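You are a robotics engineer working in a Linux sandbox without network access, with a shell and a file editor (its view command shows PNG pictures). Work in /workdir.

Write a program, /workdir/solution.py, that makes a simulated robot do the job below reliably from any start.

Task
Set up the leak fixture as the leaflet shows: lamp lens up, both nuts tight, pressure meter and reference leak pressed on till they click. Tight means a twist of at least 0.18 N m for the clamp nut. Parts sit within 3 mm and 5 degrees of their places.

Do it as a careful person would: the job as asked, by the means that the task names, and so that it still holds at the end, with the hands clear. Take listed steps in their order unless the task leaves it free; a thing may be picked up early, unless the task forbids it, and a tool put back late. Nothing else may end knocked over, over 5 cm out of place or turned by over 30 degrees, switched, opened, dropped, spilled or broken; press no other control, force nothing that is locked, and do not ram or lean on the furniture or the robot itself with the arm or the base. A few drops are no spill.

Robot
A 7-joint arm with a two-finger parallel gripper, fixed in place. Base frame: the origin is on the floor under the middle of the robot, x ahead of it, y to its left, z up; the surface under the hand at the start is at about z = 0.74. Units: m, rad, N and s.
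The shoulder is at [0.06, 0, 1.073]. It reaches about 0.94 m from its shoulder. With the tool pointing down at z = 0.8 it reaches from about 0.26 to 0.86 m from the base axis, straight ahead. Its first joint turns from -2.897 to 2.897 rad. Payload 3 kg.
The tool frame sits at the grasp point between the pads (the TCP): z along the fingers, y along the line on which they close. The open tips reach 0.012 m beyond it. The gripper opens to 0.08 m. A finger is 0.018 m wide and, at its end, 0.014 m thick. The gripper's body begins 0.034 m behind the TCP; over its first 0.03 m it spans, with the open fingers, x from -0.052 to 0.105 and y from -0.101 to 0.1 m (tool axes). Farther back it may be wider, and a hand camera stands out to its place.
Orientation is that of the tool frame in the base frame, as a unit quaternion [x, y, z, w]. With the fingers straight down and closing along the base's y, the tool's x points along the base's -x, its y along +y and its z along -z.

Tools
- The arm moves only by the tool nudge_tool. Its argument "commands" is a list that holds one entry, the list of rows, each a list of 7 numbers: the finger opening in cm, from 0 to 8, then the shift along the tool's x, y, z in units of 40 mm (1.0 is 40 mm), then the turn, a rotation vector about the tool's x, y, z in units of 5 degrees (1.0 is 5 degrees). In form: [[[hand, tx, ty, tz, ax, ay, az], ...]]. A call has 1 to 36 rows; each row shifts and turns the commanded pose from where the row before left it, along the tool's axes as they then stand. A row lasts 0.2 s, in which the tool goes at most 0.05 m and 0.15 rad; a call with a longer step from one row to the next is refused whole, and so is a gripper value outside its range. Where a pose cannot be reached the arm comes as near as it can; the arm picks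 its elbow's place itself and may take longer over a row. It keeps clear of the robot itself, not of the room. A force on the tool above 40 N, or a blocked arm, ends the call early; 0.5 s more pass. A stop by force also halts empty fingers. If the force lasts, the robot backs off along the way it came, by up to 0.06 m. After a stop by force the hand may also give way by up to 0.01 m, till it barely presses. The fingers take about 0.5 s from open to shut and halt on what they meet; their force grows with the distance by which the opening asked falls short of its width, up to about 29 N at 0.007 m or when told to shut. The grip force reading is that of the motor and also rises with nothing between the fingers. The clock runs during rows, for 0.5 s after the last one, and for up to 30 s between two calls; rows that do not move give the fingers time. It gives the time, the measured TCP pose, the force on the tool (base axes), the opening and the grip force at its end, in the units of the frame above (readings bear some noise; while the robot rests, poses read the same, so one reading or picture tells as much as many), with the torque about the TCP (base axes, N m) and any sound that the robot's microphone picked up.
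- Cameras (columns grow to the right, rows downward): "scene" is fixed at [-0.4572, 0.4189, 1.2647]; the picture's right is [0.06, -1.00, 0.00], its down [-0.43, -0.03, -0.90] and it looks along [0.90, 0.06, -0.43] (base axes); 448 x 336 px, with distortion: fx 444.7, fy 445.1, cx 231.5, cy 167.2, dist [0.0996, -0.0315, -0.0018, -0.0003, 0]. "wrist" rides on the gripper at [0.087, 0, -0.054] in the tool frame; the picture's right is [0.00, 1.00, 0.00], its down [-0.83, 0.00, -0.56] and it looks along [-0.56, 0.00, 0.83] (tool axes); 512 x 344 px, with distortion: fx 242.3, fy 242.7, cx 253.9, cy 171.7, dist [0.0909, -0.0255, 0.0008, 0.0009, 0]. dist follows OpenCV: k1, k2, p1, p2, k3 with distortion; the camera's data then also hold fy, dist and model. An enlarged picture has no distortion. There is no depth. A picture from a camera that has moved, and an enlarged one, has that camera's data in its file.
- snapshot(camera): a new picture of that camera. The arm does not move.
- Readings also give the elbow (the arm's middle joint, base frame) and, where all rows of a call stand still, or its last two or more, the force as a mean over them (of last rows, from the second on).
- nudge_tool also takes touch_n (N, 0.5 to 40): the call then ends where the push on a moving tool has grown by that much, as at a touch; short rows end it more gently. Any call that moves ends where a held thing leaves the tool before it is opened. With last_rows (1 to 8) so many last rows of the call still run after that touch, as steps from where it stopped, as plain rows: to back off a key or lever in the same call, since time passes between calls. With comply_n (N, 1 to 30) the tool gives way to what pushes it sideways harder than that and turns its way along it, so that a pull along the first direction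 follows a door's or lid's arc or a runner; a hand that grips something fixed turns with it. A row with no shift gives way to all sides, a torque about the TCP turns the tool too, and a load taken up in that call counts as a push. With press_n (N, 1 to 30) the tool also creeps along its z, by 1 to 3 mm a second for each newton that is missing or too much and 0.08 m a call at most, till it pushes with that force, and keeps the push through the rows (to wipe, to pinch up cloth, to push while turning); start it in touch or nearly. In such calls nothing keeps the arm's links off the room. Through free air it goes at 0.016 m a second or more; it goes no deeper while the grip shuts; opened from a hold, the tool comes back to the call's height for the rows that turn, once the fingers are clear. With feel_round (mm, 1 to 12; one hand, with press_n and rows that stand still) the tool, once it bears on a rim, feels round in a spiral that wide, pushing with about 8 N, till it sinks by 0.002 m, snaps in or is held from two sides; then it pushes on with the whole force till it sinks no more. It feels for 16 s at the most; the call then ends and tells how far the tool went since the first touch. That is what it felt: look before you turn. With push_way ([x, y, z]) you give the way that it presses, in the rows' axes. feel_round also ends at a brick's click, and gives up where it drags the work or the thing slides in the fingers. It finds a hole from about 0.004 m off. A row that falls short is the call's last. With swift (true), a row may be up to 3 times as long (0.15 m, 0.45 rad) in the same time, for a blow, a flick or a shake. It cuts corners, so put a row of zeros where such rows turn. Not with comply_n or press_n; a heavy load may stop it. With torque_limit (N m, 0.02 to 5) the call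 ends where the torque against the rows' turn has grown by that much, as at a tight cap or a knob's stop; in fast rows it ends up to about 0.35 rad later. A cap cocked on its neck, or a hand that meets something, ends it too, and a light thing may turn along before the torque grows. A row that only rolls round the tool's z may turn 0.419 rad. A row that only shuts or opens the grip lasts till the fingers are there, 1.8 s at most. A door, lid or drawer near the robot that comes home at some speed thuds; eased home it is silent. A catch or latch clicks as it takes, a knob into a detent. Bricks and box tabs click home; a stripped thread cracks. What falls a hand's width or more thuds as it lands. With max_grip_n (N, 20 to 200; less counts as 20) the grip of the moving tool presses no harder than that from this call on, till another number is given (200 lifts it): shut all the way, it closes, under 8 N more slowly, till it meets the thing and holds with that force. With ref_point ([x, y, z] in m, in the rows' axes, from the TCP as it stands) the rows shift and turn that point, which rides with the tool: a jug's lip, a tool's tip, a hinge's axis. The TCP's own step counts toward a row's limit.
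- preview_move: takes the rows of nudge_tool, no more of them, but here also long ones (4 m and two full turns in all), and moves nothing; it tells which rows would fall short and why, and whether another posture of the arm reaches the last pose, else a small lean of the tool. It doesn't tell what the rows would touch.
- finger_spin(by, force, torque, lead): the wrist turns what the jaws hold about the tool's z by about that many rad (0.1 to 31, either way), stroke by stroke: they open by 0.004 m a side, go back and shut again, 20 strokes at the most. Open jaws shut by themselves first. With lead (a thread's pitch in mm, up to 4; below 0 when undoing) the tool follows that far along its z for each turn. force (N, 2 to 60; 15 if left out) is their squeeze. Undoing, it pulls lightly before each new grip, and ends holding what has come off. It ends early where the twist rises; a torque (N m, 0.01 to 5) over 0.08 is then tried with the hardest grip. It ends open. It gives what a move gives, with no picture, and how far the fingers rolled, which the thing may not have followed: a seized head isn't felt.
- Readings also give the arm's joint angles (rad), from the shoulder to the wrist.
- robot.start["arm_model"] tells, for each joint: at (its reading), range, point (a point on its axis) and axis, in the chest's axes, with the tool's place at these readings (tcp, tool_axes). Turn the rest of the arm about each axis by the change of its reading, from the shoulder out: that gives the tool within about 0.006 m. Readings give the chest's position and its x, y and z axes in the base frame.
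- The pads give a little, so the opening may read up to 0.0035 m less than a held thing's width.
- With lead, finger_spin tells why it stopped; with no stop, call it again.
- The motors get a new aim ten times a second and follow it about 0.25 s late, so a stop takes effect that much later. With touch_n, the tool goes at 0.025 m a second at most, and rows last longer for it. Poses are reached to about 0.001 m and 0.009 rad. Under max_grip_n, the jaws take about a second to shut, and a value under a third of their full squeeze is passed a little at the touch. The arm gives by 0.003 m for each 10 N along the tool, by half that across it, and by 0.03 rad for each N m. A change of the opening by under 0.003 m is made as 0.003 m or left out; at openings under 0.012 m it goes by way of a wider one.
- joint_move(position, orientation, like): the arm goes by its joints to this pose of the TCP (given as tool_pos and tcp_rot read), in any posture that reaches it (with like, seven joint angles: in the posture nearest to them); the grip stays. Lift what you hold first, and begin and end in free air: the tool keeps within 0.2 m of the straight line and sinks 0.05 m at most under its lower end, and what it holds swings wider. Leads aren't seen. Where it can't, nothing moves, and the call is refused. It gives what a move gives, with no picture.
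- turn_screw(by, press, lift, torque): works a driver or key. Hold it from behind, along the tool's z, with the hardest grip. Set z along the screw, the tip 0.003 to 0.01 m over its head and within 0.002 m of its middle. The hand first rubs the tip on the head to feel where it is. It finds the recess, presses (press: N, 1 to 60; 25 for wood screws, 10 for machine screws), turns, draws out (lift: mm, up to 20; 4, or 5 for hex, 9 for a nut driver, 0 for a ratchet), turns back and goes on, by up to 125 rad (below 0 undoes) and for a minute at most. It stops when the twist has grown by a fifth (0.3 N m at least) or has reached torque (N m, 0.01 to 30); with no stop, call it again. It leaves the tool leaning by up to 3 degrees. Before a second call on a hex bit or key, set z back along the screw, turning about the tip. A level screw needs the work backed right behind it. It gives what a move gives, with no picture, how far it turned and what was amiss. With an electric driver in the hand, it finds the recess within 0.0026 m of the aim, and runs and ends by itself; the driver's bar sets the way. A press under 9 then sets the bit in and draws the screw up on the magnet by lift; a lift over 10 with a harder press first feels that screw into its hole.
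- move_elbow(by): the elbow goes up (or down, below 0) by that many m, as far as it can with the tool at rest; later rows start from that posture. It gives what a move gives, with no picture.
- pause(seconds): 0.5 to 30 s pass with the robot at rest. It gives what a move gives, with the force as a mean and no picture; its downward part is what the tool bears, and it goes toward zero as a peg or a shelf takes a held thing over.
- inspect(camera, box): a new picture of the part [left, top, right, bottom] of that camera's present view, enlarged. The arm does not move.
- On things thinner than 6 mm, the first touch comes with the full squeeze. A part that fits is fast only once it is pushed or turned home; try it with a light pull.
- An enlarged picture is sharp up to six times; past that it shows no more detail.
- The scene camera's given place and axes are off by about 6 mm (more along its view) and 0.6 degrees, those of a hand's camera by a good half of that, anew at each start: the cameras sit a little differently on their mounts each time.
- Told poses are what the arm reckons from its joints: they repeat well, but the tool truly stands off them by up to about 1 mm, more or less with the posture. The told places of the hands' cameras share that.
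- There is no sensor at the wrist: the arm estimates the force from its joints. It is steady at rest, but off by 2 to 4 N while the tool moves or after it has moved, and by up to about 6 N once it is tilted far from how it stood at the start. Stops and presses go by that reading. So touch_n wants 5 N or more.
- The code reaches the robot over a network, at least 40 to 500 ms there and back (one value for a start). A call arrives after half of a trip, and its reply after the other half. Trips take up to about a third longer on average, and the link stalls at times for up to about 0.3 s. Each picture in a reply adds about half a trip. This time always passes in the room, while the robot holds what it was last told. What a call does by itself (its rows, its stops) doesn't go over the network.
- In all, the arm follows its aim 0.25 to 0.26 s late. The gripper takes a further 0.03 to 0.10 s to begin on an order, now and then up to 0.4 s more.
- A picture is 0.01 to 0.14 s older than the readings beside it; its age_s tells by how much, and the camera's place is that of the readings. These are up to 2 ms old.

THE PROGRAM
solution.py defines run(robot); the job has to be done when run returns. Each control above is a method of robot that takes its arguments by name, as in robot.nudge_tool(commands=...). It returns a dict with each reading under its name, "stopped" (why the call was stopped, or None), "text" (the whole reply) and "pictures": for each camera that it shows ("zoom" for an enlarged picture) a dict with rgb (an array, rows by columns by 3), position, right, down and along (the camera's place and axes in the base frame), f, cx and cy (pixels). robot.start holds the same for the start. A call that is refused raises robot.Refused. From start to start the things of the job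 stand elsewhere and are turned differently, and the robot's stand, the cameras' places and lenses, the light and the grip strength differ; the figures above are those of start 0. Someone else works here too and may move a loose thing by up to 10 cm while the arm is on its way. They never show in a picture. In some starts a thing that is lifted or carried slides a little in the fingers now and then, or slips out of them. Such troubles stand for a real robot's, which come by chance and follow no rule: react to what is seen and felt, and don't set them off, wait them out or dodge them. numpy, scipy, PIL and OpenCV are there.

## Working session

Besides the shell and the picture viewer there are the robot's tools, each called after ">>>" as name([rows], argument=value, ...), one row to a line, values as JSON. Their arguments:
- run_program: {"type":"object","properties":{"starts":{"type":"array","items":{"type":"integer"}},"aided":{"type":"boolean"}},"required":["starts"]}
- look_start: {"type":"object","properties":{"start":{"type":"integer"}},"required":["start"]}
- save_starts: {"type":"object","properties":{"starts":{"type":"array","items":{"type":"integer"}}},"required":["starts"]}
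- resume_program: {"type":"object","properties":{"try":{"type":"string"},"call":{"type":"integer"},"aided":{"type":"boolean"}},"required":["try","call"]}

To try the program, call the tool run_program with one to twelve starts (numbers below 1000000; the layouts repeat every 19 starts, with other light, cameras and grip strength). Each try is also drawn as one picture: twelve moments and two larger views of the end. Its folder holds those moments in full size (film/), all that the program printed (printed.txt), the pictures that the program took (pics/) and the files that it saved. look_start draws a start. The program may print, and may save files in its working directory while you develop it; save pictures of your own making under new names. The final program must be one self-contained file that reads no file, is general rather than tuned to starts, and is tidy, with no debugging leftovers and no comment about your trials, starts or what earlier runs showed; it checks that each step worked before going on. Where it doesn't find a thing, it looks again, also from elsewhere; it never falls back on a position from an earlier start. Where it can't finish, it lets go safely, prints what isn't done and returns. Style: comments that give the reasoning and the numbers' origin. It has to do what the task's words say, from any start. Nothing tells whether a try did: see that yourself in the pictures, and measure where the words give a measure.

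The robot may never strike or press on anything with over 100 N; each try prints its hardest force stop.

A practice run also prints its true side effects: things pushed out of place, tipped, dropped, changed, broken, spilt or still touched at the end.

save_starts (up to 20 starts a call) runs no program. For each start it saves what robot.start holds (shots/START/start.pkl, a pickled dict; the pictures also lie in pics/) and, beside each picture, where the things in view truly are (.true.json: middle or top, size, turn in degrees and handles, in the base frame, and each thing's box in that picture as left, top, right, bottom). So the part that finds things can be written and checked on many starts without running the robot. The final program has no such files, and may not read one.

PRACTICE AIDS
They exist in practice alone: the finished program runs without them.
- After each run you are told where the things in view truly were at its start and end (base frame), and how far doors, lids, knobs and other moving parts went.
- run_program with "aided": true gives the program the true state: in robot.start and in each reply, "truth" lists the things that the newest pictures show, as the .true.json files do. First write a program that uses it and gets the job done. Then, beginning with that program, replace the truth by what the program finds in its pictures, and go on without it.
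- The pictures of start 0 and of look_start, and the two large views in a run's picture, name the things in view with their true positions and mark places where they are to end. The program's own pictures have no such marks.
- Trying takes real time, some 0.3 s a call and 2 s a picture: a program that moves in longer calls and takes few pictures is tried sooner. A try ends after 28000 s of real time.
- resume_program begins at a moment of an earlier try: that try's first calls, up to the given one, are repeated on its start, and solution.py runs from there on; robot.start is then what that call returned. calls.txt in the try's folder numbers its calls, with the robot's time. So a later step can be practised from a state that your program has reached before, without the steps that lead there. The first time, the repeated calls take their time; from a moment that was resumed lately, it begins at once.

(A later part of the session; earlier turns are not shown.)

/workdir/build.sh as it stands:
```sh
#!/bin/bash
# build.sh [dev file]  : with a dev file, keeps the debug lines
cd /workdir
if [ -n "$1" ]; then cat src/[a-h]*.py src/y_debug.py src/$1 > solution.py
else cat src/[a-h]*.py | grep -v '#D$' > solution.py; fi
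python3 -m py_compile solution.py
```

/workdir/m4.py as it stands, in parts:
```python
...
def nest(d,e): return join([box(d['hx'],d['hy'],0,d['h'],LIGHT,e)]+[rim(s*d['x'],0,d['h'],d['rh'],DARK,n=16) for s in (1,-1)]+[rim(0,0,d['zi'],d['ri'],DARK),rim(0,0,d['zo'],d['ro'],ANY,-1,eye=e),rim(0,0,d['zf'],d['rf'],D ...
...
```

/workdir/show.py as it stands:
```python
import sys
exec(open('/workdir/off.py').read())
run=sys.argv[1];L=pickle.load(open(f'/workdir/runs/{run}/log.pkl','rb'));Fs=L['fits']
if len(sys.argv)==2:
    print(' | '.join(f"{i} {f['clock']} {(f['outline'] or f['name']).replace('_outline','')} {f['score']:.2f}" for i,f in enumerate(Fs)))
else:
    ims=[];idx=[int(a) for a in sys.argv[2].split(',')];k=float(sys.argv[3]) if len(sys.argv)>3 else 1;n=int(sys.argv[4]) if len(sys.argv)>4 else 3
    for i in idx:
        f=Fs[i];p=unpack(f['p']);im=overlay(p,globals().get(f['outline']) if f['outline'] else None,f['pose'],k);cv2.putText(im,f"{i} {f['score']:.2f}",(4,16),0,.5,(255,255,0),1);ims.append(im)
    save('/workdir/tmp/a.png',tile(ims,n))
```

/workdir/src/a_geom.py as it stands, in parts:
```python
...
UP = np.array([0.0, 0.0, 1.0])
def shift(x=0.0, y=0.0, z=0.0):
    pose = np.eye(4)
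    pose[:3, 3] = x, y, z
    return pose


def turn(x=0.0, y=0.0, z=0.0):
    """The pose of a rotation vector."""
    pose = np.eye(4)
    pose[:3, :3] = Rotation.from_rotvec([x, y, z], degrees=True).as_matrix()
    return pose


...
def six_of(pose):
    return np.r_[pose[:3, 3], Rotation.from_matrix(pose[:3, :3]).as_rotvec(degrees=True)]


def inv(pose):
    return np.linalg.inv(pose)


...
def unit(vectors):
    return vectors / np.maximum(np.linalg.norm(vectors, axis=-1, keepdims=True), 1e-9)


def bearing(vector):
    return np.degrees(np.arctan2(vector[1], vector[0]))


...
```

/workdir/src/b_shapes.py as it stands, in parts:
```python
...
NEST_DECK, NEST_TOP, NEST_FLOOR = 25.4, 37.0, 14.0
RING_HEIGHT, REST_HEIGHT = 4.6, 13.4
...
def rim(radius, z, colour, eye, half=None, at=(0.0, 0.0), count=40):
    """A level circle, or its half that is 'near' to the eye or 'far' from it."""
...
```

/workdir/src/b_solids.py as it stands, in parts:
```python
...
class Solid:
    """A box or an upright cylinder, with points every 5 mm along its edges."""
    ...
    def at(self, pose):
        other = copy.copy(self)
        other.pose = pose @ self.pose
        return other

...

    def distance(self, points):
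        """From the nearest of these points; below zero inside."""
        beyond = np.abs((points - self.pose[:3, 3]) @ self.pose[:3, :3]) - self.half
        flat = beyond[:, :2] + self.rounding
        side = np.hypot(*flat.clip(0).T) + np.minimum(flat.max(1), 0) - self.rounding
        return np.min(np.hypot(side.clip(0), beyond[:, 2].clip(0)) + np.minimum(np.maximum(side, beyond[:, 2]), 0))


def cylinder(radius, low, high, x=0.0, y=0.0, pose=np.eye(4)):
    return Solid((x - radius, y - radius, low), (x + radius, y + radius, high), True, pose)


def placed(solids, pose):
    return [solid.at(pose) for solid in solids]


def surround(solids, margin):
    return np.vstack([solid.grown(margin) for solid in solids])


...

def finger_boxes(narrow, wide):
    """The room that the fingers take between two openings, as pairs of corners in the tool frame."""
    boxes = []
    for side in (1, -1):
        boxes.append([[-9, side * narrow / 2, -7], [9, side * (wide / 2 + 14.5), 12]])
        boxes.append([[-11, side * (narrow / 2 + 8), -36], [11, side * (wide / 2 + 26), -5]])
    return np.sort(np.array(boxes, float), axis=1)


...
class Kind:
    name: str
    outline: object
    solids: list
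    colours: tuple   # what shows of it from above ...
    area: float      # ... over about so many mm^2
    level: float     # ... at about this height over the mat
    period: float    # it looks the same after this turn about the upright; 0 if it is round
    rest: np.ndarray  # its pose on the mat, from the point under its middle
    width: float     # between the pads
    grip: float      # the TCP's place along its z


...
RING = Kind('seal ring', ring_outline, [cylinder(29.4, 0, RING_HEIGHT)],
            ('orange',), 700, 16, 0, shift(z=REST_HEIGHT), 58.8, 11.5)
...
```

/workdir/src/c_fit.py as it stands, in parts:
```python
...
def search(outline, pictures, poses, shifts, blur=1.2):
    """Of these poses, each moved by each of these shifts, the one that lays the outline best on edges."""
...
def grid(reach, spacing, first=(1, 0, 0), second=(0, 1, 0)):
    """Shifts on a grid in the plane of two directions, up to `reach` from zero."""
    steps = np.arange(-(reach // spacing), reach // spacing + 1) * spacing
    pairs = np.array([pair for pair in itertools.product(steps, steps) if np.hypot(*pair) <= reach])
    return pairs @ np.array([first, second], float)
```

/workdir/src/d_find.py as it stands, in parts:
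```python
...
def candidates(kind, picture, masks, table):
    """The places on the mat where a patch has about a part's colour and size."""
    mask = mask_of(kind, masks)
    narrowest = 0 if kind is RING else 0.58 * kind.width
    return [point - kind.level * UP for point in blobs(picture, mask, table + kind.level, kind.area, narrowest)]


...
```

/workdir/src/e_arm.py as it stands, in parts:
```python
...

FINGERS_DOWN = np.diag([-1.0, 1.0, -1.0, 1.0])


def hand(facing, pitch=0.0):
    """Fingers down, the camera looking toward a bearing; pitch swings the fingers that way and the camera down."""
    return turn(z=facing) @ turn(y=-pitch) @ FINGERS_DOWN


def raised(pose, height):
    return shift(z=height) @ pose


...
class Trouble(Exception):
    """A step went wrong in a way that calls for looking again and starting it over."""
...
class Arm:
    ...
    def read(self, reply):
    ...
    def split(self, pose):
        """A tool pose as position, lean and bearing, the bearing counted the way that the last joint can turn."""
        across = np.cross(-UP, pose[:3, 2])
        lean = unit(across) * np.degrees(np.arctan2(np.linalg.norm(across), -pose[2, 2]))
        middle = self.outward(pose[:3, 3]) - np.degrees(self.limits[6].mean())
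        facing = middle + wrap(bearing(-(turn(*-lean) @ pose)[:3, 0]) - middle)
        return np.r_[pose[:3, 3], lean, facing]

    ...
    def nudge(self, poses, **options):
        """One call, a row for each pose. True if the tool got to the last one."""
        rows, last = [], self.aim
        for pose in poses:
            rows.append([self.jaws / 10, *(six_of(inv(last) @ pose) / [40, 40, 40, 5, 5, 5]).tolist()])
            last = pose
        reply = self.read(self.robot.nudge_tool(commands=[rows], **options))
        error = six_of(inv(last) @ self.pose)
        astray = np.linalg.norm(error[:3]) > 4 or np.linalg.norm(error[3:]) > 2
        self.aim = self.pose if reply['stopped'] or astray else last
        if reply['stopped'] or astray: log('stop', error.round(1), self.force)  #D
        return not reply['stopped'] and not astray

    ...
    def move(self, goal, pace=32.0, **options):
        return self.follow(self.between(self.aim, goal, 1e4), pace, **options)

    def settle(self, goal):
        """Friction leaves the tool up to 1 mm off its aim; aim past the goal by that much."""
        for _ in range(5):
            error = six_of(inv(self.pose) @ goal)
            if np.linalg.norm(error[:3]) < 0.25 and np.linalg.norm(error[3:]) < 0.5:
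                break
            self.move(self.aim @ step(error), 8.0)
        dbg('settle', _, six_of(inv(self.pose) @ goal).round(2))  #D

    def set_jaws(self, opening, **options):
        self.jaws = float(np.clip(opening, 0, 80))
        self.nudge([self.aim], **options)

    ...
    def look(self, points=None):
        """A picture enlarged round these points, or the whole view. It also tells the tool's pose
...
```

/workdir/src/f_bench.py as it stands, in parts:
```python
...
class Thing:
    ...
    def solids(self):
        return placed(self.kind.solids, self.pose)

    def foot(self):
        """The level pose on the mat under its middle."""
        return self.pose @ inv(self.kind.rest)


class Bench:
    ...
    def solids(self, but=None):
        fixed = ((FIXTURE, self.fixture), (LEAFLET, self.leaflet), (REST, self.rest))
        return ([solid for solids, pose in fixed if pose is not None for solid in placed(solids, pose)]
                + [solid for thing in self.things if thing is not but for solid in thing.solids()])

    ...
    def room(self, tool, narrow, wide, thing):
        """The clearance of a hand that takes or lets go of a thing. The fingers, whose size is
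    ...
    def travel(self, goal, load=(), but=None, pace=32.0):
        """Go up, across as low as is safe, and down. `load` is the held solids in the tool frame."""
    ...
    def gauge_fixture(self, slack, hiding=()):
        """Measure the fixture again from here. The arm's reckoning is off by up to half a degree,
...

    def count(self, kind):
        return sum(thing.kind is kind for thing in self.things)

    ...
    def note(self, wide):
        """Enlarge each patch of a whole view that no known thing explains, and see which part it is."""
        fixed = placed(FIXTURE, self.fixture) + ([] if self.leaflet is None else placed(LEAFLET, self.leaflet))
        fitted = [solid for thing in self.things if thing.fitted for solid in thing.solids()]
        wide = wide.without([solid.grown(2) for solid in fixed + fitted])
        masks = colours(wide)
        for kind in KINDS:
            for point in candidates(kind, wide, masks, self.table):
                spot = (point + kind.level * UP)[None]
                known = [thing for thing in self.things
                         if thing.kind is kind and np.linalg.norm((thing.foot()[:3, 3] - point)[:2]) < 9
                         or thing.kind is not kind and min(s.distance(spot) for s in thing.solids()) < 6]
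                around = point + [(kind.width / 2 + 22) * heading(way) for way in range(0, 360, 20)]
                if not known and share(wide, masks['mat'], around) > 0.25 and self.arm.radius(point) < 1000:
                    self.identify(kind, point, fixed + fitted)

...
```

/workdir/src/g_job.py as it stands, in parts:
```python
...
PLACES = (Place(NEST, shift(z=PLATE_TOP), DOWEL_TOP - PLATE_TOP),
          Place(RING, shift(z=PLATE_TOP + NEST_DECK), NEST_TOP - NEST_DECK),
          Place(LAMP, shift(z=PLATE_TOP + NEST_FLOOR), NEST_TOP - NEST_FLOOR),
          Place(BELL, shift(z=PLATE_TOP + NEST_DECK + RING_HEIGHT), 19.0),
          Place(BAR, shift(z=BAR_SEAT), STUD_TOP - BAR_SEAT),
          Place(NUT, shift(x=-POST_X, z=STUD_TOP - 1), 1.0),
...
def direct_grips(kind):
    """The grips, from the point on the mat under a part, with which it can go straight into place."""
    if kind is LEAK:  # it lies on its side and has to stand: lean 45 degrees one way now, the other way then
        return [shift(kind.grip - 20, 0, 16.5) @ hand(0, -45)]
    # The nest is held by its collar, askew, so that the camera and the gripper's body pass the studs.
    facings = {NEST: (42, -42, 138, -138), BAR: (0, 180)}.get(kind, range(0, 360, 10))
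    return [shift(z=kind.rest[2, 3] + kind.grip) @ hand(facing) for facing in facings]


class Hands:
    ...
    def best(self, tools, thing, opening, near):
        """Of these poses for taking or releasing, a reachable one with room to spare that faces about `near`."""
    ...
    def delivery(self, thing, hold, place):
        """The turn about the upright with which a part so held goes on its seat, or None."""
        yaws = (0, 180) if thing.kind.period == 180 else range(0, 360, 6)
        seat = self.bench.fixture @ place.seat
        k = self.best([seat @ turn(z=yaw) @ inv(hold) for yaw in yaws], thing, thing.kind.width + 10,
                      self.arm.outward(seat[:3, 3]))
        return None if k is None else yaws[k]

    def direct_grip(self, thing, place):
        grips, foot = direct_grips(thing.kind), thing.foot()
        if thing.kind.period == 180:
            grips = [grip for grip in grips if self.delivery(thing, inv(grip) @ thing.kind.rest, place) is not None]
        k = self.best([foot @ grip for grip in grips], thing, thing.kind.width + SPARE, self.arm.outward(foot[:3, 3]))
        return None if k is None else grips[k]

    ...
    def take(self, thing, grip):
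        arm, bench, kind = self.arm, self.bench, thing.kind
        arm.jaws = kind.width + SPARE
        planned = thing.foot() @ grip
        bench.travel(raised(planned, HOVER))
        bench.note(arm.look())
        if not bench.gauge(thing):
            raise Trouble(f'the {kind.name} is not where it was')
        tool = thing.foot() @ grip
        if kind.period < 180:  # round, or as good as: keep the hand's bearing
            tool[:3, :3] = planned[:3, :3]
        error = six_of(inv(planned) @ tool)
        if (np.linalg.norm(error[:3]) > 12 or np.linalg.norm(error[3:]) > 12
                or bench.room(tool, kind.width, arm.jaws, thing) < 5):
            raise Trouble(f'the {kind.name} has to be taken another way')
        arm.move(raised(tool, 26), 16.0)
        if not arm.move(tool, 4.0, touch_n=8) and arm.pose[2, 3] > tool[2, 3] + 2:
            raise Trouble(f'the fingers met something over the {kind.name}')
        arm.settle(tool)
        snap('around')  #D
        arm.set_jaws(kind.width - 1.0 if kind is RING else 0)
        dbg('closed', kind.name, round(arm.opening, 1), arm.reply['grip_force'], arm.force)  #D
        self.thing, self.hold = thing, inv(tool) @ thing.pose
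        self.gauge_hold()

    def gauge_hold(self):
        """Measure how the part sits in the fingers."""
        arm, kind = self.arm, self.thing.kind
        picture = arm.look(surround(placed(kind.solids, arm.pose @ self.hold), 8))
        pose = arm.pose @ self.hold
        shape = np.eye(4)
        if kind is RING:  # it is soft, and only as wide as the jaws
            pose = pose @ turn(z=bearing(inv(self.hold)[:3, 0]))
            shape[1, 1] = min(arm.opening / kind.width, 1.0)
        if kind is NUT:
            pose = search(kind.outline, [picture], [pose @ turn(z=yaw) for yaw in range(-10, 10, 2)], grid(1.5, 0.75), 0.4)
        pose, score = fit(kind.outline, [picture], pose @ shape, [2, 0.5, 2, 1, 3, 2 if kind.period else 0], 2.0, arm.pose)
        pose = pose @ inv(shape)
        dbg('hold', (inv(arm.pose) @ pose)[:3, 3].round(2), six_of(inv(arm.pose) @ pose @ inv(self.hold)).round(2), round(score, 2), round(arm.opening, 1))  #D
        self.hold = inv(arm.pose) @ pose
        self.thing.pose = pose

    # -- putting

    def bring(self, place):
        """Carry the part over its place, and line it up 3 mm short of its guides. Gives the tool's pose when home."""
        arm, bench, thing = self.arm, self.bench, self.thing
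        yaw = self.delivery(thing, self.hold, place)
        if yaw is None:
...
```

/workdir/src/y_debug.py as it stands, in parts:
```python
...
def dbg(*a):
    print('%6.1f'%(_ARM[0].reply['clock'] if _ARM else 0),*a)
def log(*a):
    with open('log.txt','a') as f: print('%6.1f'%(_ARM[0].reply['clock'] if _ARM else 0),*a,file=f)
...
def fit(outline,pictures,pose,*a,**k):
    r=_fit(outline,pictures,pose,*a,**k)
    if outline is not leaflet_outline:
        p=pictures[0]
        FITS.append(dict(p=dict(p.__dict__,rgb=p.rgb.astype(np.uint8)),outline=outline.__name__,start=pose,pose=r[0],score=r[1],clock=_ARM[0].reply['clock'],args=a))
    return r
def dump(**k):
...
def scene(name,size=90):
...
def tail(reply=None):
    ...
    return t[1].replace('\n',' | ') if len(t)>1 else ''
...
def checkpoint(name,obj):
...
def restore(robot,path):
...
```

```bash
cd /workdir && python3 show.py 020_start3 0,1,2,3,4,5,6,7,8 0.6 3; cut -c1-170 runs/020_start3/log.txt | head -24
```

```text
  91.1 #66 nudge_tool {} 1 -> 93.0 0.0658 0.0 [0.1, -0.1, 0.8] [0.0, -0.03, -0.02] 
  93.0 #67 nudge_tool {} 1 -> 94.2 0.0658 0.1 [0.1, -0.1, 0.7] [-0.01, -0.04, -0.01] 
  94.2 #68 nudge_tool {} 1 -> 95.6 0.0531 0.5 [-0.4, -0.4, 2.4] [-0.02, -0.02, -0.04] 
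  95.6 #69 nudge_tool {} 3 -> 97.2 0.0528 0.1 [-0.6, 0.2, -1.1] [0.0, -0.1, -0.07] 
  97.2 #71 nudge_tool {} 1 -> 99.2 0.0658 0.0 [-0.5, 0.0, -1.1] [0.04, -0.09, -0.05] 
  99.2 #72 nudge_tool {} 5 -> 101.2 0.0658 0.0 [-0.2, -0.3, 0.4] [0.04, -0.05, 0.01] 
 101.2 #73 nudge_tool {} 1 -> 102.5 0.0552 1.3 [-0.3, -0.4, 0.8] [0.05, -0.04, 0.03] 
 102.5 #74 nudge_tool {} 3 -> 104.1 0.0547 0.1 [0.8, -1.1, -0.6] [0.27, 0.13, -0.11] 
 104.1 #76 nudge_tool {} 1 -> 106.2 0.0658 0.1 [0.8, -1.1, -0.6] [0.27, 0.13, -0.1] 
 106.2 #77 nudge_tool {} 5 -> 108.1 0.0658 0.0 [0.0, -1.5, 1.1] [0.29, -0.04, -0.08] 
 108.1 #78 nudge_tool {} 1 -> 109.8 0.0567 1.6 [-0.5, -1.5, 0.7] [0.24, -0.01, -0.09] 
 109.8 #79 nudge_tool {} 3 -> 111.6 0.0563 0.9 [0.1, -1.3, -0.6] [0.19, 0.07, -0.02] 
 111.6 #81 nudge_tool {} 1 -> 113.4 0.0662 0.0 [0.1, -1.3, -0.6] [0.19, 0.07, 0.0] 
 113.4 #82 nudge_tool {} 5 -> 115.3 0.0662 0.1 [0.3, -0.7, 0.8] [0.11, -0.02, -0.06] 
 115.3 #83 nudge_tool {} 1 -> 118.1 0.0469 1.3 [0.5, -0.5, 0.9] [0.15, 0.01, -0.05] 
 118.1 #84 nudge_tool {} 3 -> 119.7 0.0497 0.0 [0.1, 0.1, 0.4] [0.05, -0.03, -0.17] 
 119.7 #86 nudge_tool {} 1 -> 121.5 0.0657 0.0 [0.1, 0.2, 0.4] [0.02, -0.02, -0.2] 
 121.5 #87 nudge_tool {} 7 -> 123.9 0.0657 0.1 [-0.3, -0.3, -0.7] [-0.03, -0.04, -0.2] 
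 123.9 #88 nudge_tool {} 1 -> 125.6 0.0566 1.6 [-0.2, 0.0, -0.1] [-0.06, -0.01, -0.2] 
 125.6 #89 nudge_tool {} 3 -> 127.2 0.0566 1.4 [0.3, 0.2, -0.6] [0.02, -0.03, -0.18] 
 127.2 #91 nudge_tool {} 1 -> 129.3 0.0655 0.0 [0.1, 0.1, -0.7] [0.03, -0.04, -0.18] 
 129.3 #92 nudge_tool {} 5 -> 131.3 0.0655 0.0 [-0.3, -0.1, 0.4] [0.03, -0.01, -0.04] 
 131.3 #93 nudge_tool {} 1 -> 133.4 0.0532 0.8 [-0.2, 0.0, 0.4] [0.01, 0.03, -0.03] 
 133.4 #94 nudge_tool {} 3 -> 135.0 0.0559 0.0 [0.4, 0.1, -0.7] [0.02, 0.17, -0.21] 
```

View /workdir/tmp/a.png

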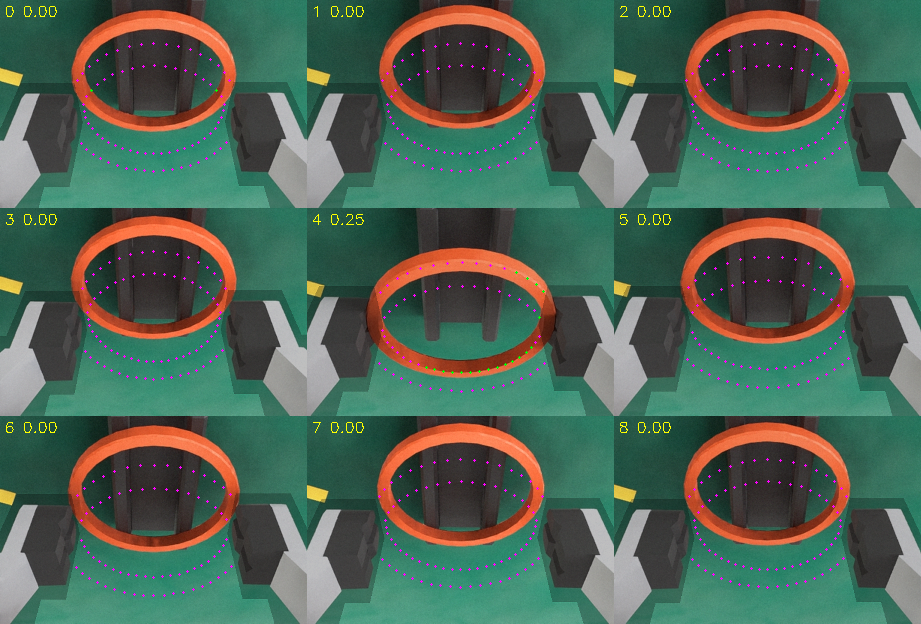

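```bash
cd /workdir && cat > src/z_dev.py <<'EOF'

def run(robot):
    h=restore(robot,'016_start3/cp_ring_held.pkl');arm=h.arm;b=h.bench;robot=arm.robot
    try:
        t=h.thing;g0=arm.aim
        def ring(tag,pose,slack=[2,2,2,3,3,0]):
            p=arm.look(surround(placed(RING.solids,pose),12))
            pose,s=fit(ring_outline,[p],pose,slack,4.)
            dbg(tag,six_of(inv(arm.pose)@pose@turn(z=bearing((inv(pose)@arm.pose)[:3,0]))@turn(x=180)).round(2),round(s,2),round(arm.opening,1),arm.reply['grip_force'],arm.force,tail());return pose
        arm.set_jaws(66);arm.move(raised(g0,15),4.)
        pose=ring('free',t.pose,[3,3,.01,0,0,0])
        att=g0.copy();att[:3,3]=0
        for dz,side in ((13.2,1),(14.2,1)):
            g=shift(*pose[:3,3])@shift(z=dz)@att@shift(y=side*26.8)
            arm.jaws=14;arm.move(raised(g,12),8.);arm.move(g,2.,touch_n=6);pose=ring('around',pose)
            arm.set_jaws(0,max_grip_n=20);pose=ring('shut',pose);hold=inv(arm.pose)@pose
            arm.move(raised(g,25),8.);ring('lifted',arm.pose@hold);scene('lifted',50)
            arm.move(raised(g,.5),4.);arm.set_jaws(14);arm.move(raised(g,15),4.);pose=ring('free',pose)
    finally: dump()
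EOF
./build.sh z_dev.py
```

```text
(no output)
```

>>> resume_program(try="016_start3", call=65)

```text
start 3: the program ran to its end; ended at 131 s after 27 calls; force stops 0; side effects: none; picture: runs/021_start3/film.png
truly, at the start (base frame, m): nylon nest middle [0.435, 0.562, 0.758], turned 105.0 degrees; seal ring middle [0.341, 0.476, 0.755], turned 159.0 degrees; deck lamp middle [0.638, 0.524, 0.757], turned 95.0 degrees; test bell middle [0.342, 0.7, 0.755], turned -1.0 degrees; clamp bar middle [0.448, 0.191, 0.747], turned -113.0 degrees; pressure meter middle [0.708, 0.251, 0.759], turned -64.0 degrees; reference leak middle [0.776, 0.021, 0.751], turned 136.0 degrees; clamp nut middle [0.695, 0.471, 0.75], turned -168.0 degrees; clamp nut middle [0.779, 0.228, 0.75], turned 172.0 degrees; seal rest middle [0.341, 0.476, 0.746], turned 69.0 degrees
truly, at the end (base frame, m): nylon nest middle [0.612, 0.399, 0.778], turned 135.0 degrees; seal ring middle [0.344, 0.476, 0.755], turned 160.0 degrees; deck lamp middle [0.638, 0.524, 0.757], turned 95.0 degrees; clamp bar middle [0.448, 0.191, 0.747], turned -113.0 degrees; pressure meter middle [0.708, 0.251, 0.759], turned -64.0 degrees; reference leak middle [0.776, 0.021, 0.751], turned 136.0 degrees; clamp nut middle [0.695, 0.471, 0.75], turned -168.0 degrees; clamp nut middle [0.779, 0.228, 0.75], turned 172.0 degrees; seal rest middle [0.34, 0.477, 0.746], turned 69.0 degrees
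  95.0 free [-2.01 -0.   27.07 -0.   -0.53  0.  ] 0.8 65.8 0.1 [-0.2 -0.5 -0.7] 
 100.2 around [  0.64 -25.7   12.81  -0.05   0.46  -0.  ] 0.98 14.1 0.1 [-0.1 -0.6  2.8] 
 103.0 shut [ -0.   -26.9   11.73   3.07   0.33   0.01] 1.0 4.1 20.5 [-0.2 -1.3  3.8] 
 105.7 lifted [ -0.08 -26.98  11.94   3.18   0.45   0.01] 0.98 4.1 20.7 [ 0.1 -0.5 -0.9] 
 113.1 free [ -0.48 -27.05  26.29  -0.05   0.24  -0.  ] 1.0 14.1 0.0 [ 1.  -0.5 -1.1] 
 117.5 around [ -0.41 -25.95  14.49  -0.01   0.46  -0.  ] 1.0 14.1 0.1 [ 0.5 -0.5  0.6] 
 120.3 shut [ -0.2  -26.97  13.48   2.29   0.35   0.01] 1.0 4.1 20.3 [ 0.4 -0.4  0.6] 
 123.0 lifted [ -0.2  -26.98  13.54   2.23   0.4    0.01] 1.0 4.1 20.3 [ 0.1 -0.5 -0.3] 
 130.1 free [ -0.25 -26.99  28.75  -0.02   0.32  -0.  ] 1.0 14.1 0.1 [-1.1 -0.1 -0.2]
```

```bash
cd /workdir && python3 show.py 021_start3 1,2,3,4,8,9 0.8 3
```

```text
(no output)
```

View /workdir/tmp/a.png

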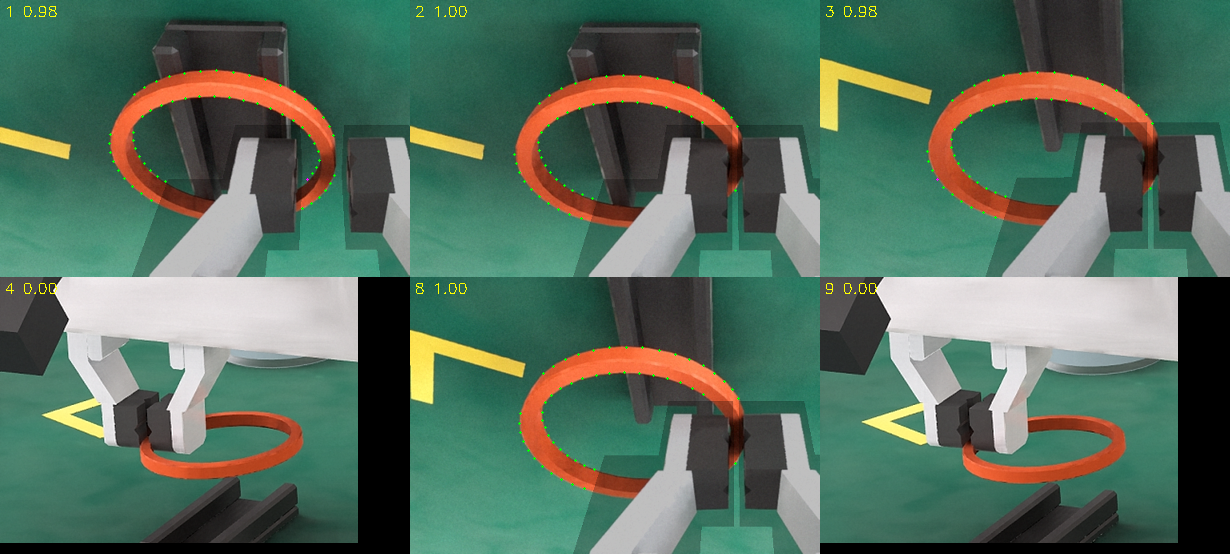

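```bash
cd /workdir
python3 - <<'EOF'
p='/workdir/src/b_solids.py';s=open(p).read()
s=s[:s.index("    width: float     # between the pads")]+'''    span: float      # its least width seen from above
    width: float     # between the pads
    grip: float      # the TCP's place along its z


# The pads bear from 5 to 11 mm beyond the TCP and the tips touch at 13. The grips leave the tips
# 1 to 3 mm over whatever is beside a part when it is home. The soft ring is taken by its wall.
NEST = Kind('nest', nest_outline, [Solid((-44, -29, 0), (44, 29, NEST_DECK)), cylinder(24.9, NEST_DECK, NEST_TOP)],
            ('cream',), 5100, 15, 180, np.eye(4), 50, 49.8, 40.5)
RING = Kind('seal ring', ring_outline, [cylinder(29.4, 0, RING_HEIGHT)],
            ('orange',), 700, 16, 0, shift(z=REST_HEIGHT), 59, 4.0, 13.9)
LAMP = Kind('lamp', lamp_outline, [cylinder(20.9, 0, 34)],
            ('grey', 'black', 'cream'), 1400, 19, 0, np.eye(4), 42, 41.8, 38.5)
BELL = Kind('bell', bell_outline, [cylinder(29, 0, 24.6), cylinder(12, 24.6, 30)],
            ('grey',), 2600, 14, 0, np.eye(4), 58, 58.0, 23.0)
BAR = Kind('bar', bar_outline, [Solid((-86, -12, 0), (86, 12, 14))], ('blue',), 4000, 7, 180, np.eye(4), 24, 24.0, 15.0)
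NUT = Kind('nut', nut_outline, [cylinder(15.9, 0, 20)], ('yellow',), 750, 13, 20, np.eye(4), 32, 31.5, 19.0)
METER = Kind('pressure meter', meter_outline, [cylinder(11, 0, 22), cylinder(19, 22, 39)],
             ('grey',), 1100, 34, 0, np.eye(4), 38, 38.0, 36.0)
LEAK = Kind('reference leak', leak_outline, [cylinder(11, 0, 44)],
            ('red',), 850, 11, 360, shift(-20, 0, 10.8) @ turn(y=90), 21, 21.0, 27.0)
KINDS = (NEST, RING, LAMP, BELL, BAR, NUT, METER, LEAK)
'''
open(p,'w').write(s)
p='/workdir/src/d_find.py';s=open(p).read()
s=s.replace("0.58 * kind.width","0.58 * kind.span");open(p,'w').write(s)
p='/workdir/src/f_bench.py';s=open(p).read()
s=s.replace("(kind.width / 2 + 22)","(kind.span / 2 + 22)");open(p,'w').write(s)
p='/workdir/src/e_arm.py';s=open(p).read()
old=s[s.index("    def settle(self, goal):"):s.index("    def set_jaws")]
s=s.replace(old,'''    def line_up(self, goal, tolerance, tries):
        """Friction leaves the tool up to 1 mm off its aim, differently after each move. Aim past the
        goal by the error, till that is within the tolerances along the base's axes."""
        for _ in range(tries):
            self.look(self.pose[None, :3, 3])
            error = (goal - self.pose)[:3, 3]
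            log('line_up', error.round(2))  #D
            if np.linalg.norm(error / tolerance) < 1:
                return
            self.move(shift(*error) @ self.aim)

    def press(self, newtons, way, rows, **options):
        """Creep along a direction till the tool pushes with a force, giving way sideways to what guides it."""
        self.nudge([self.aim] * rows, press_n=newtons, push_way=(way @ self.aim[:3, :3]).tolist(),
                   **(options or {'comply_n': 5}))
        if not self.reply['stopped']:  # the aim has crept on, and stays ahead by what the arm gives
            along = self.pose[:3, 2] * (self.pose[:3, 2] @ self.force)
            self.aim = shift(*-GIVE * (self.force + along) / 2) @ self.pose

    def unload(self):
        """Take the aim back to where the tool stands, so that it doesn't spring forward when the jaws open."""
        self.move(self.pose, 8.0)

''')
s=s.replace("""FINGERS_DOWN = np.diag([-1.0, 1.0, -1.0, 1.0])
""","""FINGERS_DOWN = np.diag([-1.0, 1.0, -1.0, 1.0])
GIVE = 0.3  # mm per newton along the tool, half of it across (from the robot's description)
""")
s=s.replace("""        astray = np.linalg.norm(error[:3]) > 4 or np.linalg.norm(error[3:]) > 2
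""","""        astray = np.linalg.norm(error[:3]) > 3 + GIVE * np.linalg.norm(self.force) or np.linalg.norm(error[3:]) > 2
""")
open(p,'w').write(s)

p='/workdir/src/g_job.py';s=open(p).read()
s=s.replace("""    # The nest is held by its collar""","""    if kind is RING:
        return [shift(z=kind.rest[2, 3] + kind.grip) @ hand(facing) @ shift(y=side * 27.0)
                for facing in range(0, 360, 15) for side in (1, -1)]
    # The nest is held by its collar""")
old=s[s.index("        tool = thing.foot() @ grip\n"):]
s=s.replace(old,'''        tool = thing.foot() @ grip
        if kind.period < 180:  # round, or as good as: keep the hand's bearing
            tool = shift(*(thing.foot() - foot)[:3, 3]) @ planned
        error = six_of(inv(planned) @ tool)
        if (np.linalg.norm(error[:3]) > 12 or np.linalg.norm(error[3:]) > 12
                or bench.room(tool, kind.width, arm.jaws, thing) < 5):
            raise Trouble(f'the {kind.name} has to be taken another way')
        arm.move(raised(tool, 26), 16.0)
        if not arm.move(tool, 4.0, touch_n=8) and arm.pose[2, 3] > tool[2, 3] + 2:
            raise Trouble(f'the fingers met something over the {kind.name}')
        self.thing, self.hold = thing, inv(arm.pose) @ thing.pose
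        self.gauge_hold(False)
        tool = shift(*(thing.pose - arm.pose @ self.hold)[:3, 3]) @ tool
        arm.set_jaws(0)
        dbg('closed', kind.name, round(arm.opening, 1), arm.reply['grip_force'], arm.force)  #D
        arm.move(raised(arm.aim, 12), 6.0)
        self.gauge_hold()

    def gauge_hold(self, held=True):
        """Measure how the part sits in the fingers."""
        arm, kind = self.arm, self.thing.kind
        picture = arm.look(surround(placed(kind.solids, arm.pose @ self.hold), 8))
        pose = arm.pose @ self.hold
        if kind is NUT:
            pose = search(kind.outline, [picture], [pose @ turn(z=yaw) for yaw in range(-10, 10, 2)], grid(1.5, 0.75), 0.4)
        about = shift(*pose[:3, 3]) @ turn(*six_of(arm.pose)[3:]) if kind is RING else arm.pose
        pose, score = fit(kind.outline, [picture], pose, [2, 2, 2, 2, 3, 2 if kind.period else 0], 3.0, about)
        dbg('hold', (inv(arm.pose) @ pose)[:3, 3].round(2), six_of(inv(arm.pose) @ pose @ inv(self.hold)).round(2), round(score, 2), round(arm.opening, 1))  #D
        self.hold = inv(arm.pose) @ pose
        self.thing.pose = pose

    # -- putting

    def bring(self, place):
        """Carry the part over its place, and line it up 2 mm short of its guides. Gives its pose when home."""
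        arm, bench, thing = self.arm, self.bench, self.thing
        yaw = self.delivery(thing, self.hold, place)
        if yaw is None:
            raise Trouble(f'the {thing.kind.name} is held badly')

        def over(height):
            return raised(bench.fixture @ place.seat @ turn(z=yaw) @ inv(self.hold), place.lead + height)

        bench.travel(over(14), placed(thing.kind.solids, self.hold), thing, 24.0)
        self.gauge_hold()
        bench.gauge_fixture([2, 2, 1.5, 0.3, 0.3, 0.4])
        arm.move(over(2), 6.0)
        arm.line_up(over(2), [0.9, 0.9, 2.0], 3)
        return bench.fixture @ place.seat @ turn(z=yaw)

    def let_go(self):
        arm, thing = self.arm, self.thing
        thing.pose = arm.pose @ self.hold
        self.thing = self.hold = None
        arm.unload()
        arm.set_jaws(thing.kind.width + 10)
        arm.move(raised(arm.aim, 45), 12.0)
''')
s=s.replace("""        planned = thing.foot() @ grip
""","""        foot = thing.foot()
        planned = foot @ grip
""")
s=s.replace("""        k = self.best([seat @ turn(z=yaw) @ inv(hold) for yaw in yaws],""","""        k = self.best([raised(seat, place.lead * (thing.kind is RING)) @ turn(z=yaw) @ inv(hold) for yaw in yaws],""")
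open(p,'w').write(s)
EOF
cat > src/z_dev.py <<'EOF'

def run(robot):
    h=restore(robot,'016_start3/cp_nest_done.pkl');arm=h.arm;b=h.bench;robot=arm.robot
    try:
        place=PLACES[1];t=[t for t in b.things if t.kind is place.kind][0];nest=[t for t in b.things if t.kind is NEST][0]
        h.take(t,h.direct_grip(t,place))
        home=h.bring(place)
        checkpoint('ring_over',h)
        def both(tag):
            h.gauge_hold()
            p=arm.look(surround(nest.solids(),5))
            nest.pose,s=fit(nest_outline,[p],nest.pose,[2,2,1,0,0,1],2.)
            dbg(tag,six_of(inv(frame())@t.pose@turn(z=bearing((inv(t.pose)@frame())[:3,0]))).round(2),round(s,2),arm.force)
        # frame: on the collar's top, x toward the grip
        way=bearing(arm.pose[:3,3]-t.pose[:3,3])
        frame=lambda: shift(*(nest.pose@shift(z=NEST_TOP))[:3,3])@turn(z=way)
        both('over')
        def goal(x,y,z,tilt):
            r=frame()@shift(x,y,z)@turn(y=-tilt);r=r@turn(z=bearing((inv(r)@t.pose)[:3,0]));return r@inv(h.hold)
        for x,y in ((0,0),(-1.5,0),(1.5,0),(0,1.5)):
            arm.move(goal(x,y,4,4),4.);arm.line_up(goal(x,y,4,4),[.5,.5,2],3)
            arm.move(raised(arm.aim,-8),1.5,touch_n=6);print(x,y,tail()[:30]);both('down')
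        h.let_go()
        p=arm.look(surround(t.solids(),15))
        seat=nest.pose@shift(z=NEST_DECK)
        pose,s=fit(t.kind.outline,[p],seat,[2,2,3,3,3,0],3.)
        dbg('PLACED',t.kind.name,six_of(inv(seat)@pose).round(2),round(s,2))
    finally: dump()
EOF
./build.sh z_dev.py
```

```text
(no output)
```

>>> resume_program(try="016_start3", call=55)

```text
start 3: the program ran to its end; ended at 137 s after 43 calls; force stops 0; side effects: none; picture: runs/022_start3/film.png
truly, at the start (base frame, m): nylon nest middle [0.435, 0.562, 0.758], turned 105.0 degrees; seal ring middle [0.341, 0.476, 0.755], turned 159.0 degrees; deck lamp middle [0.638, 0.524, 0.757], turned 95.0 degrees; test bell middle [0.342, 0.7, 0.755], turned -1.0 degrees; clamp bar middle [0.448, 0.191, 0.747], turned -113.0 degrees; pressure meter middle [0.708, 0.251, 0.759], turned -64.0 degrees; reference leak middle [0.776, 0.021, 0.751], turned 136.0 degrees; clamp nut middle [0.695, 0.471, 0.75], turned -168.0 degrees; clamp nut middle [0.779, 0.228, 0.75], turned 172.0 degrees; seal rest middle [0.341, 0.476, 0.746], turned 69.0 degrees
truly, at the end (base frame, m): nylon nest middle [0.612, 0.4, 0.778], turned 135.0 degrees; seal ring middle [0.611, 0.399, 0.788], turned 114.0 degrees; deck lamp middle [0.638, 0.524, 0.757], turned 95.0 degrees; test bell middle [0.342, 0.7, 0.755], turned -1.0 degrees; clamp bar middle [0.448, 0.191, 0.747], turned -113.0 degrees; pressure meter middle [0.708, 0.251, 0.759], turned -64.0 degrees; reference leak middle [0.776, 0.021, 0.751], turned 136.0 degrees; clamp nut middle [0.695, 0.471, 0.75], turned -168.0 degrees; clamp nut middle [0.779, 0.228, 0.75], turned 172.0 degrees; seal rest middle [0.341, 0.476,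 0.746], turned 69.0 degrees; leaflet middle [0.811, 0.655, 0.873], turned -45.0 degrees
  81.9 gauge seal ring [ 2.16  1.17 -1.4   0.    0.    0.  ] 1.0
  88.5 hold [ -0.45 -26.73  13.66] [-0.79  0.28 -0.03  0.06  0.66 -0.  ] 0.98 17.6
  90.6 closed seal ring 3.8 39.2 [ 0.6 -0.2  0.8]
  92.2 hold [ -0.05 -26.45  13.14] [ 0.46  0.39 -0.31  0.45 -0.28  0.  ] 1.0 3.8
  99.0 hold [ -0.25 -26.5   13.36] [-0.14 -0.13  0.06 -0.37 -0.27 -0.  ] 0.88 3.6
  99.0 fixture [-0.45 -0.45 -0.11 -0.08  0.23 -0.02] 0.92
 102.0 hold [ -0.35 -26.53  13.48] [-0.1  -0.07  0.05 -0.14 -0.03 -0.  ] 0.84 3.6
 102.0 over [ 0.04  0.33  1.06  0.2  -0.1  -0.  ] 0.7 [-0.7 -0.4  1. ]
0 0 stopped in row 7: the force on
 109.5 hold [ -0.24 -26.42  13.47] [ 0.1   0.02 -0.18 -0.37  0.04 -0.  ] 0.78 3.6
 109.5 down [ 0.43  0.01 -2.22  0.24 -3.95 -0.01] 0.69 [-0.1 -1.   0.9]
-1.5 0 stopped in row 7: the force on
 115.8 hold [ -0.24 -26.45  13.53] [-0.01 -0.04  0.04 -0.03  0.05  0.  ] 0.78 3.6
 115.8 down [-1.58  0.15 -1.56  0.13 -4.46 -0.  ] 0.71 [ 0.9 -0.5  1.7]
1.5 0 stopped in row 7: the force on
 123.8 hold [ -0.21 -26.49  12.43] [ 0.02  0.43 -0.13  2.08  0.05  0.  ] 0.86 3.8
 123.8 down [ 1.28  0.02 -1.13 -0.   -1.71  0.  ] 0.67 [ 0.5 -0.5  1.9]
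0 1.5 stopped in row 7: the force on
 130.1 hold [ -0.2  -26.46  12.64] [-0.01 -0.05  0.03 -0.4   0.07  0.  ] 0.78 3.6
 130.1 down [ 0.15  0.95 -2.24  0.03 -4.28 -0.  ] 0.76 [ 0.8 -0.8  1.4]
 136.1 PLACED seal ring [ 0.34  0.76 -0.1  -0.56  0.05  0.  ] 0.53
```

```bash
cd /workdir && python3 show.py 022_start3; n=$(python3 show.py 022_start3 | tr '|' '\n' | wc -l); python3 show.py 022_start3 $((n-11)),$((n-10)),$((n-8)),$((n-4)),$((n-2)),$((n-1)) 0.8 3; grep line_up runs/022_start3/log.txt | tr '\n' ' '
```

```text
0 81.9 lamp 0.00 | 1 81.9 bell 0.00 | 2 81.9 meter 0.00 | 3 81.9 ring 1.00 | 4 88.5 ring 0.98 | 5 92.2 ring 1.00 | 6 99.0 ring 0.88 | 7 99.0 fixture 0.92 | 8 102.0 ring 0.84 | 9 102.0 nest 0.70 | 10 109.5 ring 0.78 | 11 109.5 nest 0.69 | 12 115.8 ring 0.78 | 13 115.8 nest 0.71 | 14 123.8 ring 0.86 | 15 123.8 nest 0.67 | 16 130.1 ring 0.78 | 17 130.1 nest 0.76 | 18 136.1 ring 0.53
 102.0 line_up [-0.4  -0.34  0.84]  106.2 line_up [ 0.12 -0.44  0.68]  112.5 line_up [0.01 0.06 0.36]  118.7 line_up [0.31 0.68 0.64]  120.5 line_up [ 0.12 -0.4  -0.24]  126.8 line_up [-0.04 -0.06  0.68] 
```

View /workdir/tmp/a.png

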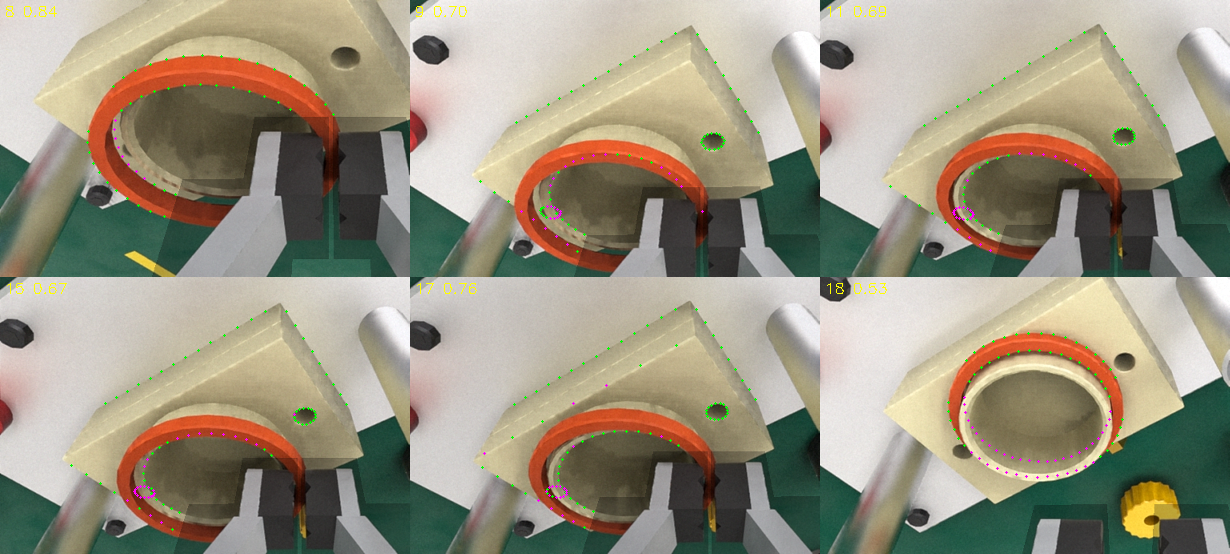

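```bash
cd /workdir
python3 - <<'EOF'
p='/workdir/src/b_solids.py';s=open(p).read()
old=s[s.index("    def distance(self, points):"):s.index("def cylinder(")]
s=s.replace(old,'''    def distances(self, points):
        """Below zero inside."""
        beyond = np.abs((points - self.pose[:3, 3]) @ self.pose[:3, :3]) - self.half
        side = np.hypot((beyond[..., 0] + self.rounding).clip(0), (beyond[..., 1] + self.rounding).clip(0))
        side += np.minimum(beyond[..., :2].max(-1) + self.rounding, 0) - self.rounding
        return np.hypot(side.clip(0), beyond[..., 2].clip(0)) + np.minimum(np.maximum(side, beyond[..., 2]), 0)

    def distance(self, points):
        return self.distances(points).min()


''')
s=s.replace('''def finger_boxes(''','''def unhidden(outline, pose, solids):
    """The outline of a thing at about this pose, less what the solids hide of it."""
    near = [solid.at(inv(pose)) for solid in solids if solid.distance(pose[None, :3, 3]) < 150]

    def seen(eye):
        rows = outline(eye)
        rays = rows[:, None, :3] + np.geomspace(2.5, 120, 30)[:, None] * unit(eye - rows[:, None, :3])
        return rows[np.all([solid.distances(rays).min(1) > 0 for solid in near], 0)] if near else rows
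    return seen


def finger_boxes(''')
open(p,'w').write(s)

p='/workdir/src/g_job.py';s=open(p).read()
old=s[s.index("    def bring(self, place):"):]
s=s.replace(old,'''    def bring(self, place):
        """Carry the part over its place and measure both again there. Gives the part's pose when home."""
        bench, thing = self.bench, self.thing
        yaw = self.delivery(thing, self.hold, place)
        if yaw is None:
            raise Trouble(f'the {thing.kind.name} is held badly')
        over = raised(bench.seat(place) @ turn(z=yaw), place.lead + 14)
        bench.travel(over @ inv(self.hold), placed(thing.kind.solids, self.hold), thing, 24.0)
        self.gauge_hold()
        bench.gauge_fixture([2, 2, 1.5, 0.3, 0.3, 0.4])
        return bench.seat(place) @ turn(z=yaw)

    def line_up(self, pose, tolerance, tries):
        tool = pose @ inv(self.hold)
        self.arm.move(tool, 6.0)
        self.arm.line_up(tool, [tolerance, tolerance, 2.0], tries)

    def insert(self, place, home, newtons=12):
        """Press the part home along its guides; their tapers lead it in from about 2 mm off."""
        self.line_up(raised(home, place.lead + 2), 0.9, 3)
        self.arm.press(newtons, -UP, int(place.lead / 3) + 7)  # it creeps 3 mm a row or more
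        dbg('pressed', self.arm.force, tail())  #D
        self.gauge_hold()
        dbg('at', six_of(inv(home) @ self.thing.pose).round(2))  #D

    def hook(self, place, home):
        """The inner finger can't pass the collar's rim. So dip the ring's far side over the collar,
        come down till that finger touches the rim, and let the ring fall the rest of the way."""
        toward = turn(z=bearing(inv(self.hold)[:3, 3]))
        self.line_up(raised(home, place.lead + 4) @ toward @ shift(x=-0.3) @ turn(y=-4) @ inv(toward), 0.5, 6)
        self.arm.move(raised(self.arm.aim, -8), 1.5, touch_n=6)
        self.gauge_hold()
        dbg('at', six_of(inv(home) @ self.thing.pose).round(2))  #D

    def let_go(self):
        arm, thing = self.arm, self.thing
        thing.pose = arm.pose @ self.hold
        self.thing = self.hold = None
        arm.unload()
        arm.set_jaws(thing.kind.width + 10)
        arm.move(raised(arm.aim, 45), 12.0)

    def check(self, thing, home):
        """Measure a part that has been let go. Gives how it sits against its home."""
        picture = self.arm.look(surround(placed(thing.kind.solids, home), 15))
        outline = unhidden(thing.kind.outline, home, self.bench.solids(but=thing))
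        thing.pose, score = fit(outline, [picture], home, [2, 2, 3, 2, 2, 2 if thing.kind.period else 0], 3.0)
        dbg('PLACED', thing.kind.name, six_of(inv(home) @ thing.pose).round(2), round(score, 2))  #D
''')
s=s.replace("seat = self.bench.fixture @ place.seat\n","seat = self.bench.seat(place)\n")
s=s.replace("""        tool = shift(*(thing.pose - arm.pose @ self.hold)[:3, 3]) @ tool
""","")
open(p,'w').write(s)
p='/workdir/src/f_bench.py';s=open(p).read()
s=s.replace('''    def count(self, kind):''','''    def seat(self, place):
        """The ring, the lamp and the bell centre on the nest, which has 0.6 mm of play on its dowels."""
        pose = self.fixture @ place.seat
        for thing in self.things:
            if thing.kind is NEST and thing.fitted and place.kind in (RING, LAMP, BELL):
                pose[:2, 3] = thing.pose[:2, 3]
        return pose

    def count(self, kind):''')
open(p,'w').write(s)
p='/workdir/src/y_debug.py';s=open(p).read()
s=s.replace("outline=outline.__name__,","outline=outline.__name__ if outline.__name__!='seen' else [c.cell_contents.__name__ for c in outline.__closure__ if callable(c.cell_contents)][0],")
open(p,'w').write(s)
EOF
cat > src/z_dev.py <<'EOF'

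def run(robot):
    h=restore(robot,'016_start3/cp_nest_done.pkl');arm=h.arm;b=h.bench;robot=arm.robot
    try:
        for place in PLACES[1:6]:
            t=[t for t in b.things if t.kind is place.kind and not t.fitted][0]
            h.take(t,h.direct_grip(t,place))
            home=h.bring(place)
            checkpoint(t.kind.name.split()[-1]+'_over',h)
            if t.kind is NUT: break
            (h.hook if t.kind is RING else h.insert)(place,home)
            h.let_go();t.fitted=True
            h.check(t,home)
    finally: dump()
EOF
./build.sh z_dev.py
```

```text
(no output)
```

>>> resume_program(try="016_start3", call=55)

```text
start 3: the program crashed; ended at 96 s after 11 calls; force stops 0; side effects: none; picture: runs/023_start3/film.png
truly, at the start (base frame, m): nylon nest middle [0.435, 0.562, 0.758], turned 105.0 degrees; seal ring middle [0.341, 0.476, 0.755], turned 159.0 degrees; deck lamp middle [0.638, 0.524, 0.757], turned 95.0 degrees; test bell middle [0.342, 0.7, 0.755], turned -1.0 degrees; clamp bar middle [0.448, 0.191, 0.747], turned -113.0 degrees; pressure meter middle [0.708, 0.251, 0.759], turned -64.0 degrees; reference leak middle [0.776, 0.021, 0.751], turned 136.0 degrees; clamp nut middle [0.695, 0.471, 0.75], turned -168.0 degrees; clamp nut middle [0.779, 0.228, 0.75], turned 172.0 degrees; seal rest middle [0.341, 0.476, 0.746], turned 69.0 degrees
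truly, at the end (base frame, m): nylon nest middle [0.612, 0.399, 0.778], turned 135.0 degrees; seal ring middle [0.365, 0.469, 0.752], turned 155.0 degrees; deck lamp middle [0.638, 0.524, 0.757], turned 95.0 degrees; test bell middle [0.342, 0.7, 0.755], turned -1.0 degrees; clamp bar middle [0.448, 0.191, 0.747], turned -113.0 degrees; pressure meter middle [0.708, 0.251, 0.759], turned -64.0 degrees; reference leak middle [0.776, 0.021, 0.751], turned 136.0 degrees; clamp nut middle [0.695, 0.471, 0.75], turned -168.0 degrees; clamp nut middle [0.779, 0.228, 0.75], turned 172.0 degrees; seal rest middle [0.341, 0.476, 0.746], turned 69.0 degrees
  81.9 gauge seal ring [ 2.37  1.46 -1.12  0.    0.    0.  ] 1.0
  88.4 hold [ -0.11 -26.5   13.78] [-0.37  0.39  0.2   0.12  0.65  0.  ] 0.98 17.6
  90.5 closed seal ring 3.8 39.4 [ 0.6 -0.3  0.9]
  92.0 hold [ -0.02 -26.44  13.56] [ 0.11  0.04 -0.25 -0.05 -0.08 -0.  ] 1.0 3.6
Traceback (most recent call last):
  File "solution.py", line 1312, in run
    home=h.bring(place)
  File "solution.py", line 1204, in bring
    bench.travel(over @ inv(self.hold), placed(thing.kind.solids, self.hold), thing, 24.0)
    ~~~~~~~~~~~~^^^^^^^^^^^^^^^^^^^^^^^^^^^^^^^^^^^^^^^^^^^^^^^^^^^^^^^^^^^^^^^^^^^^^^^^^^
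  File "solution.py", line 942, in travel
    raise Trouble('the arm was stopped on its way')
<run_path>.Trouble: the arm was stopped on its way
```

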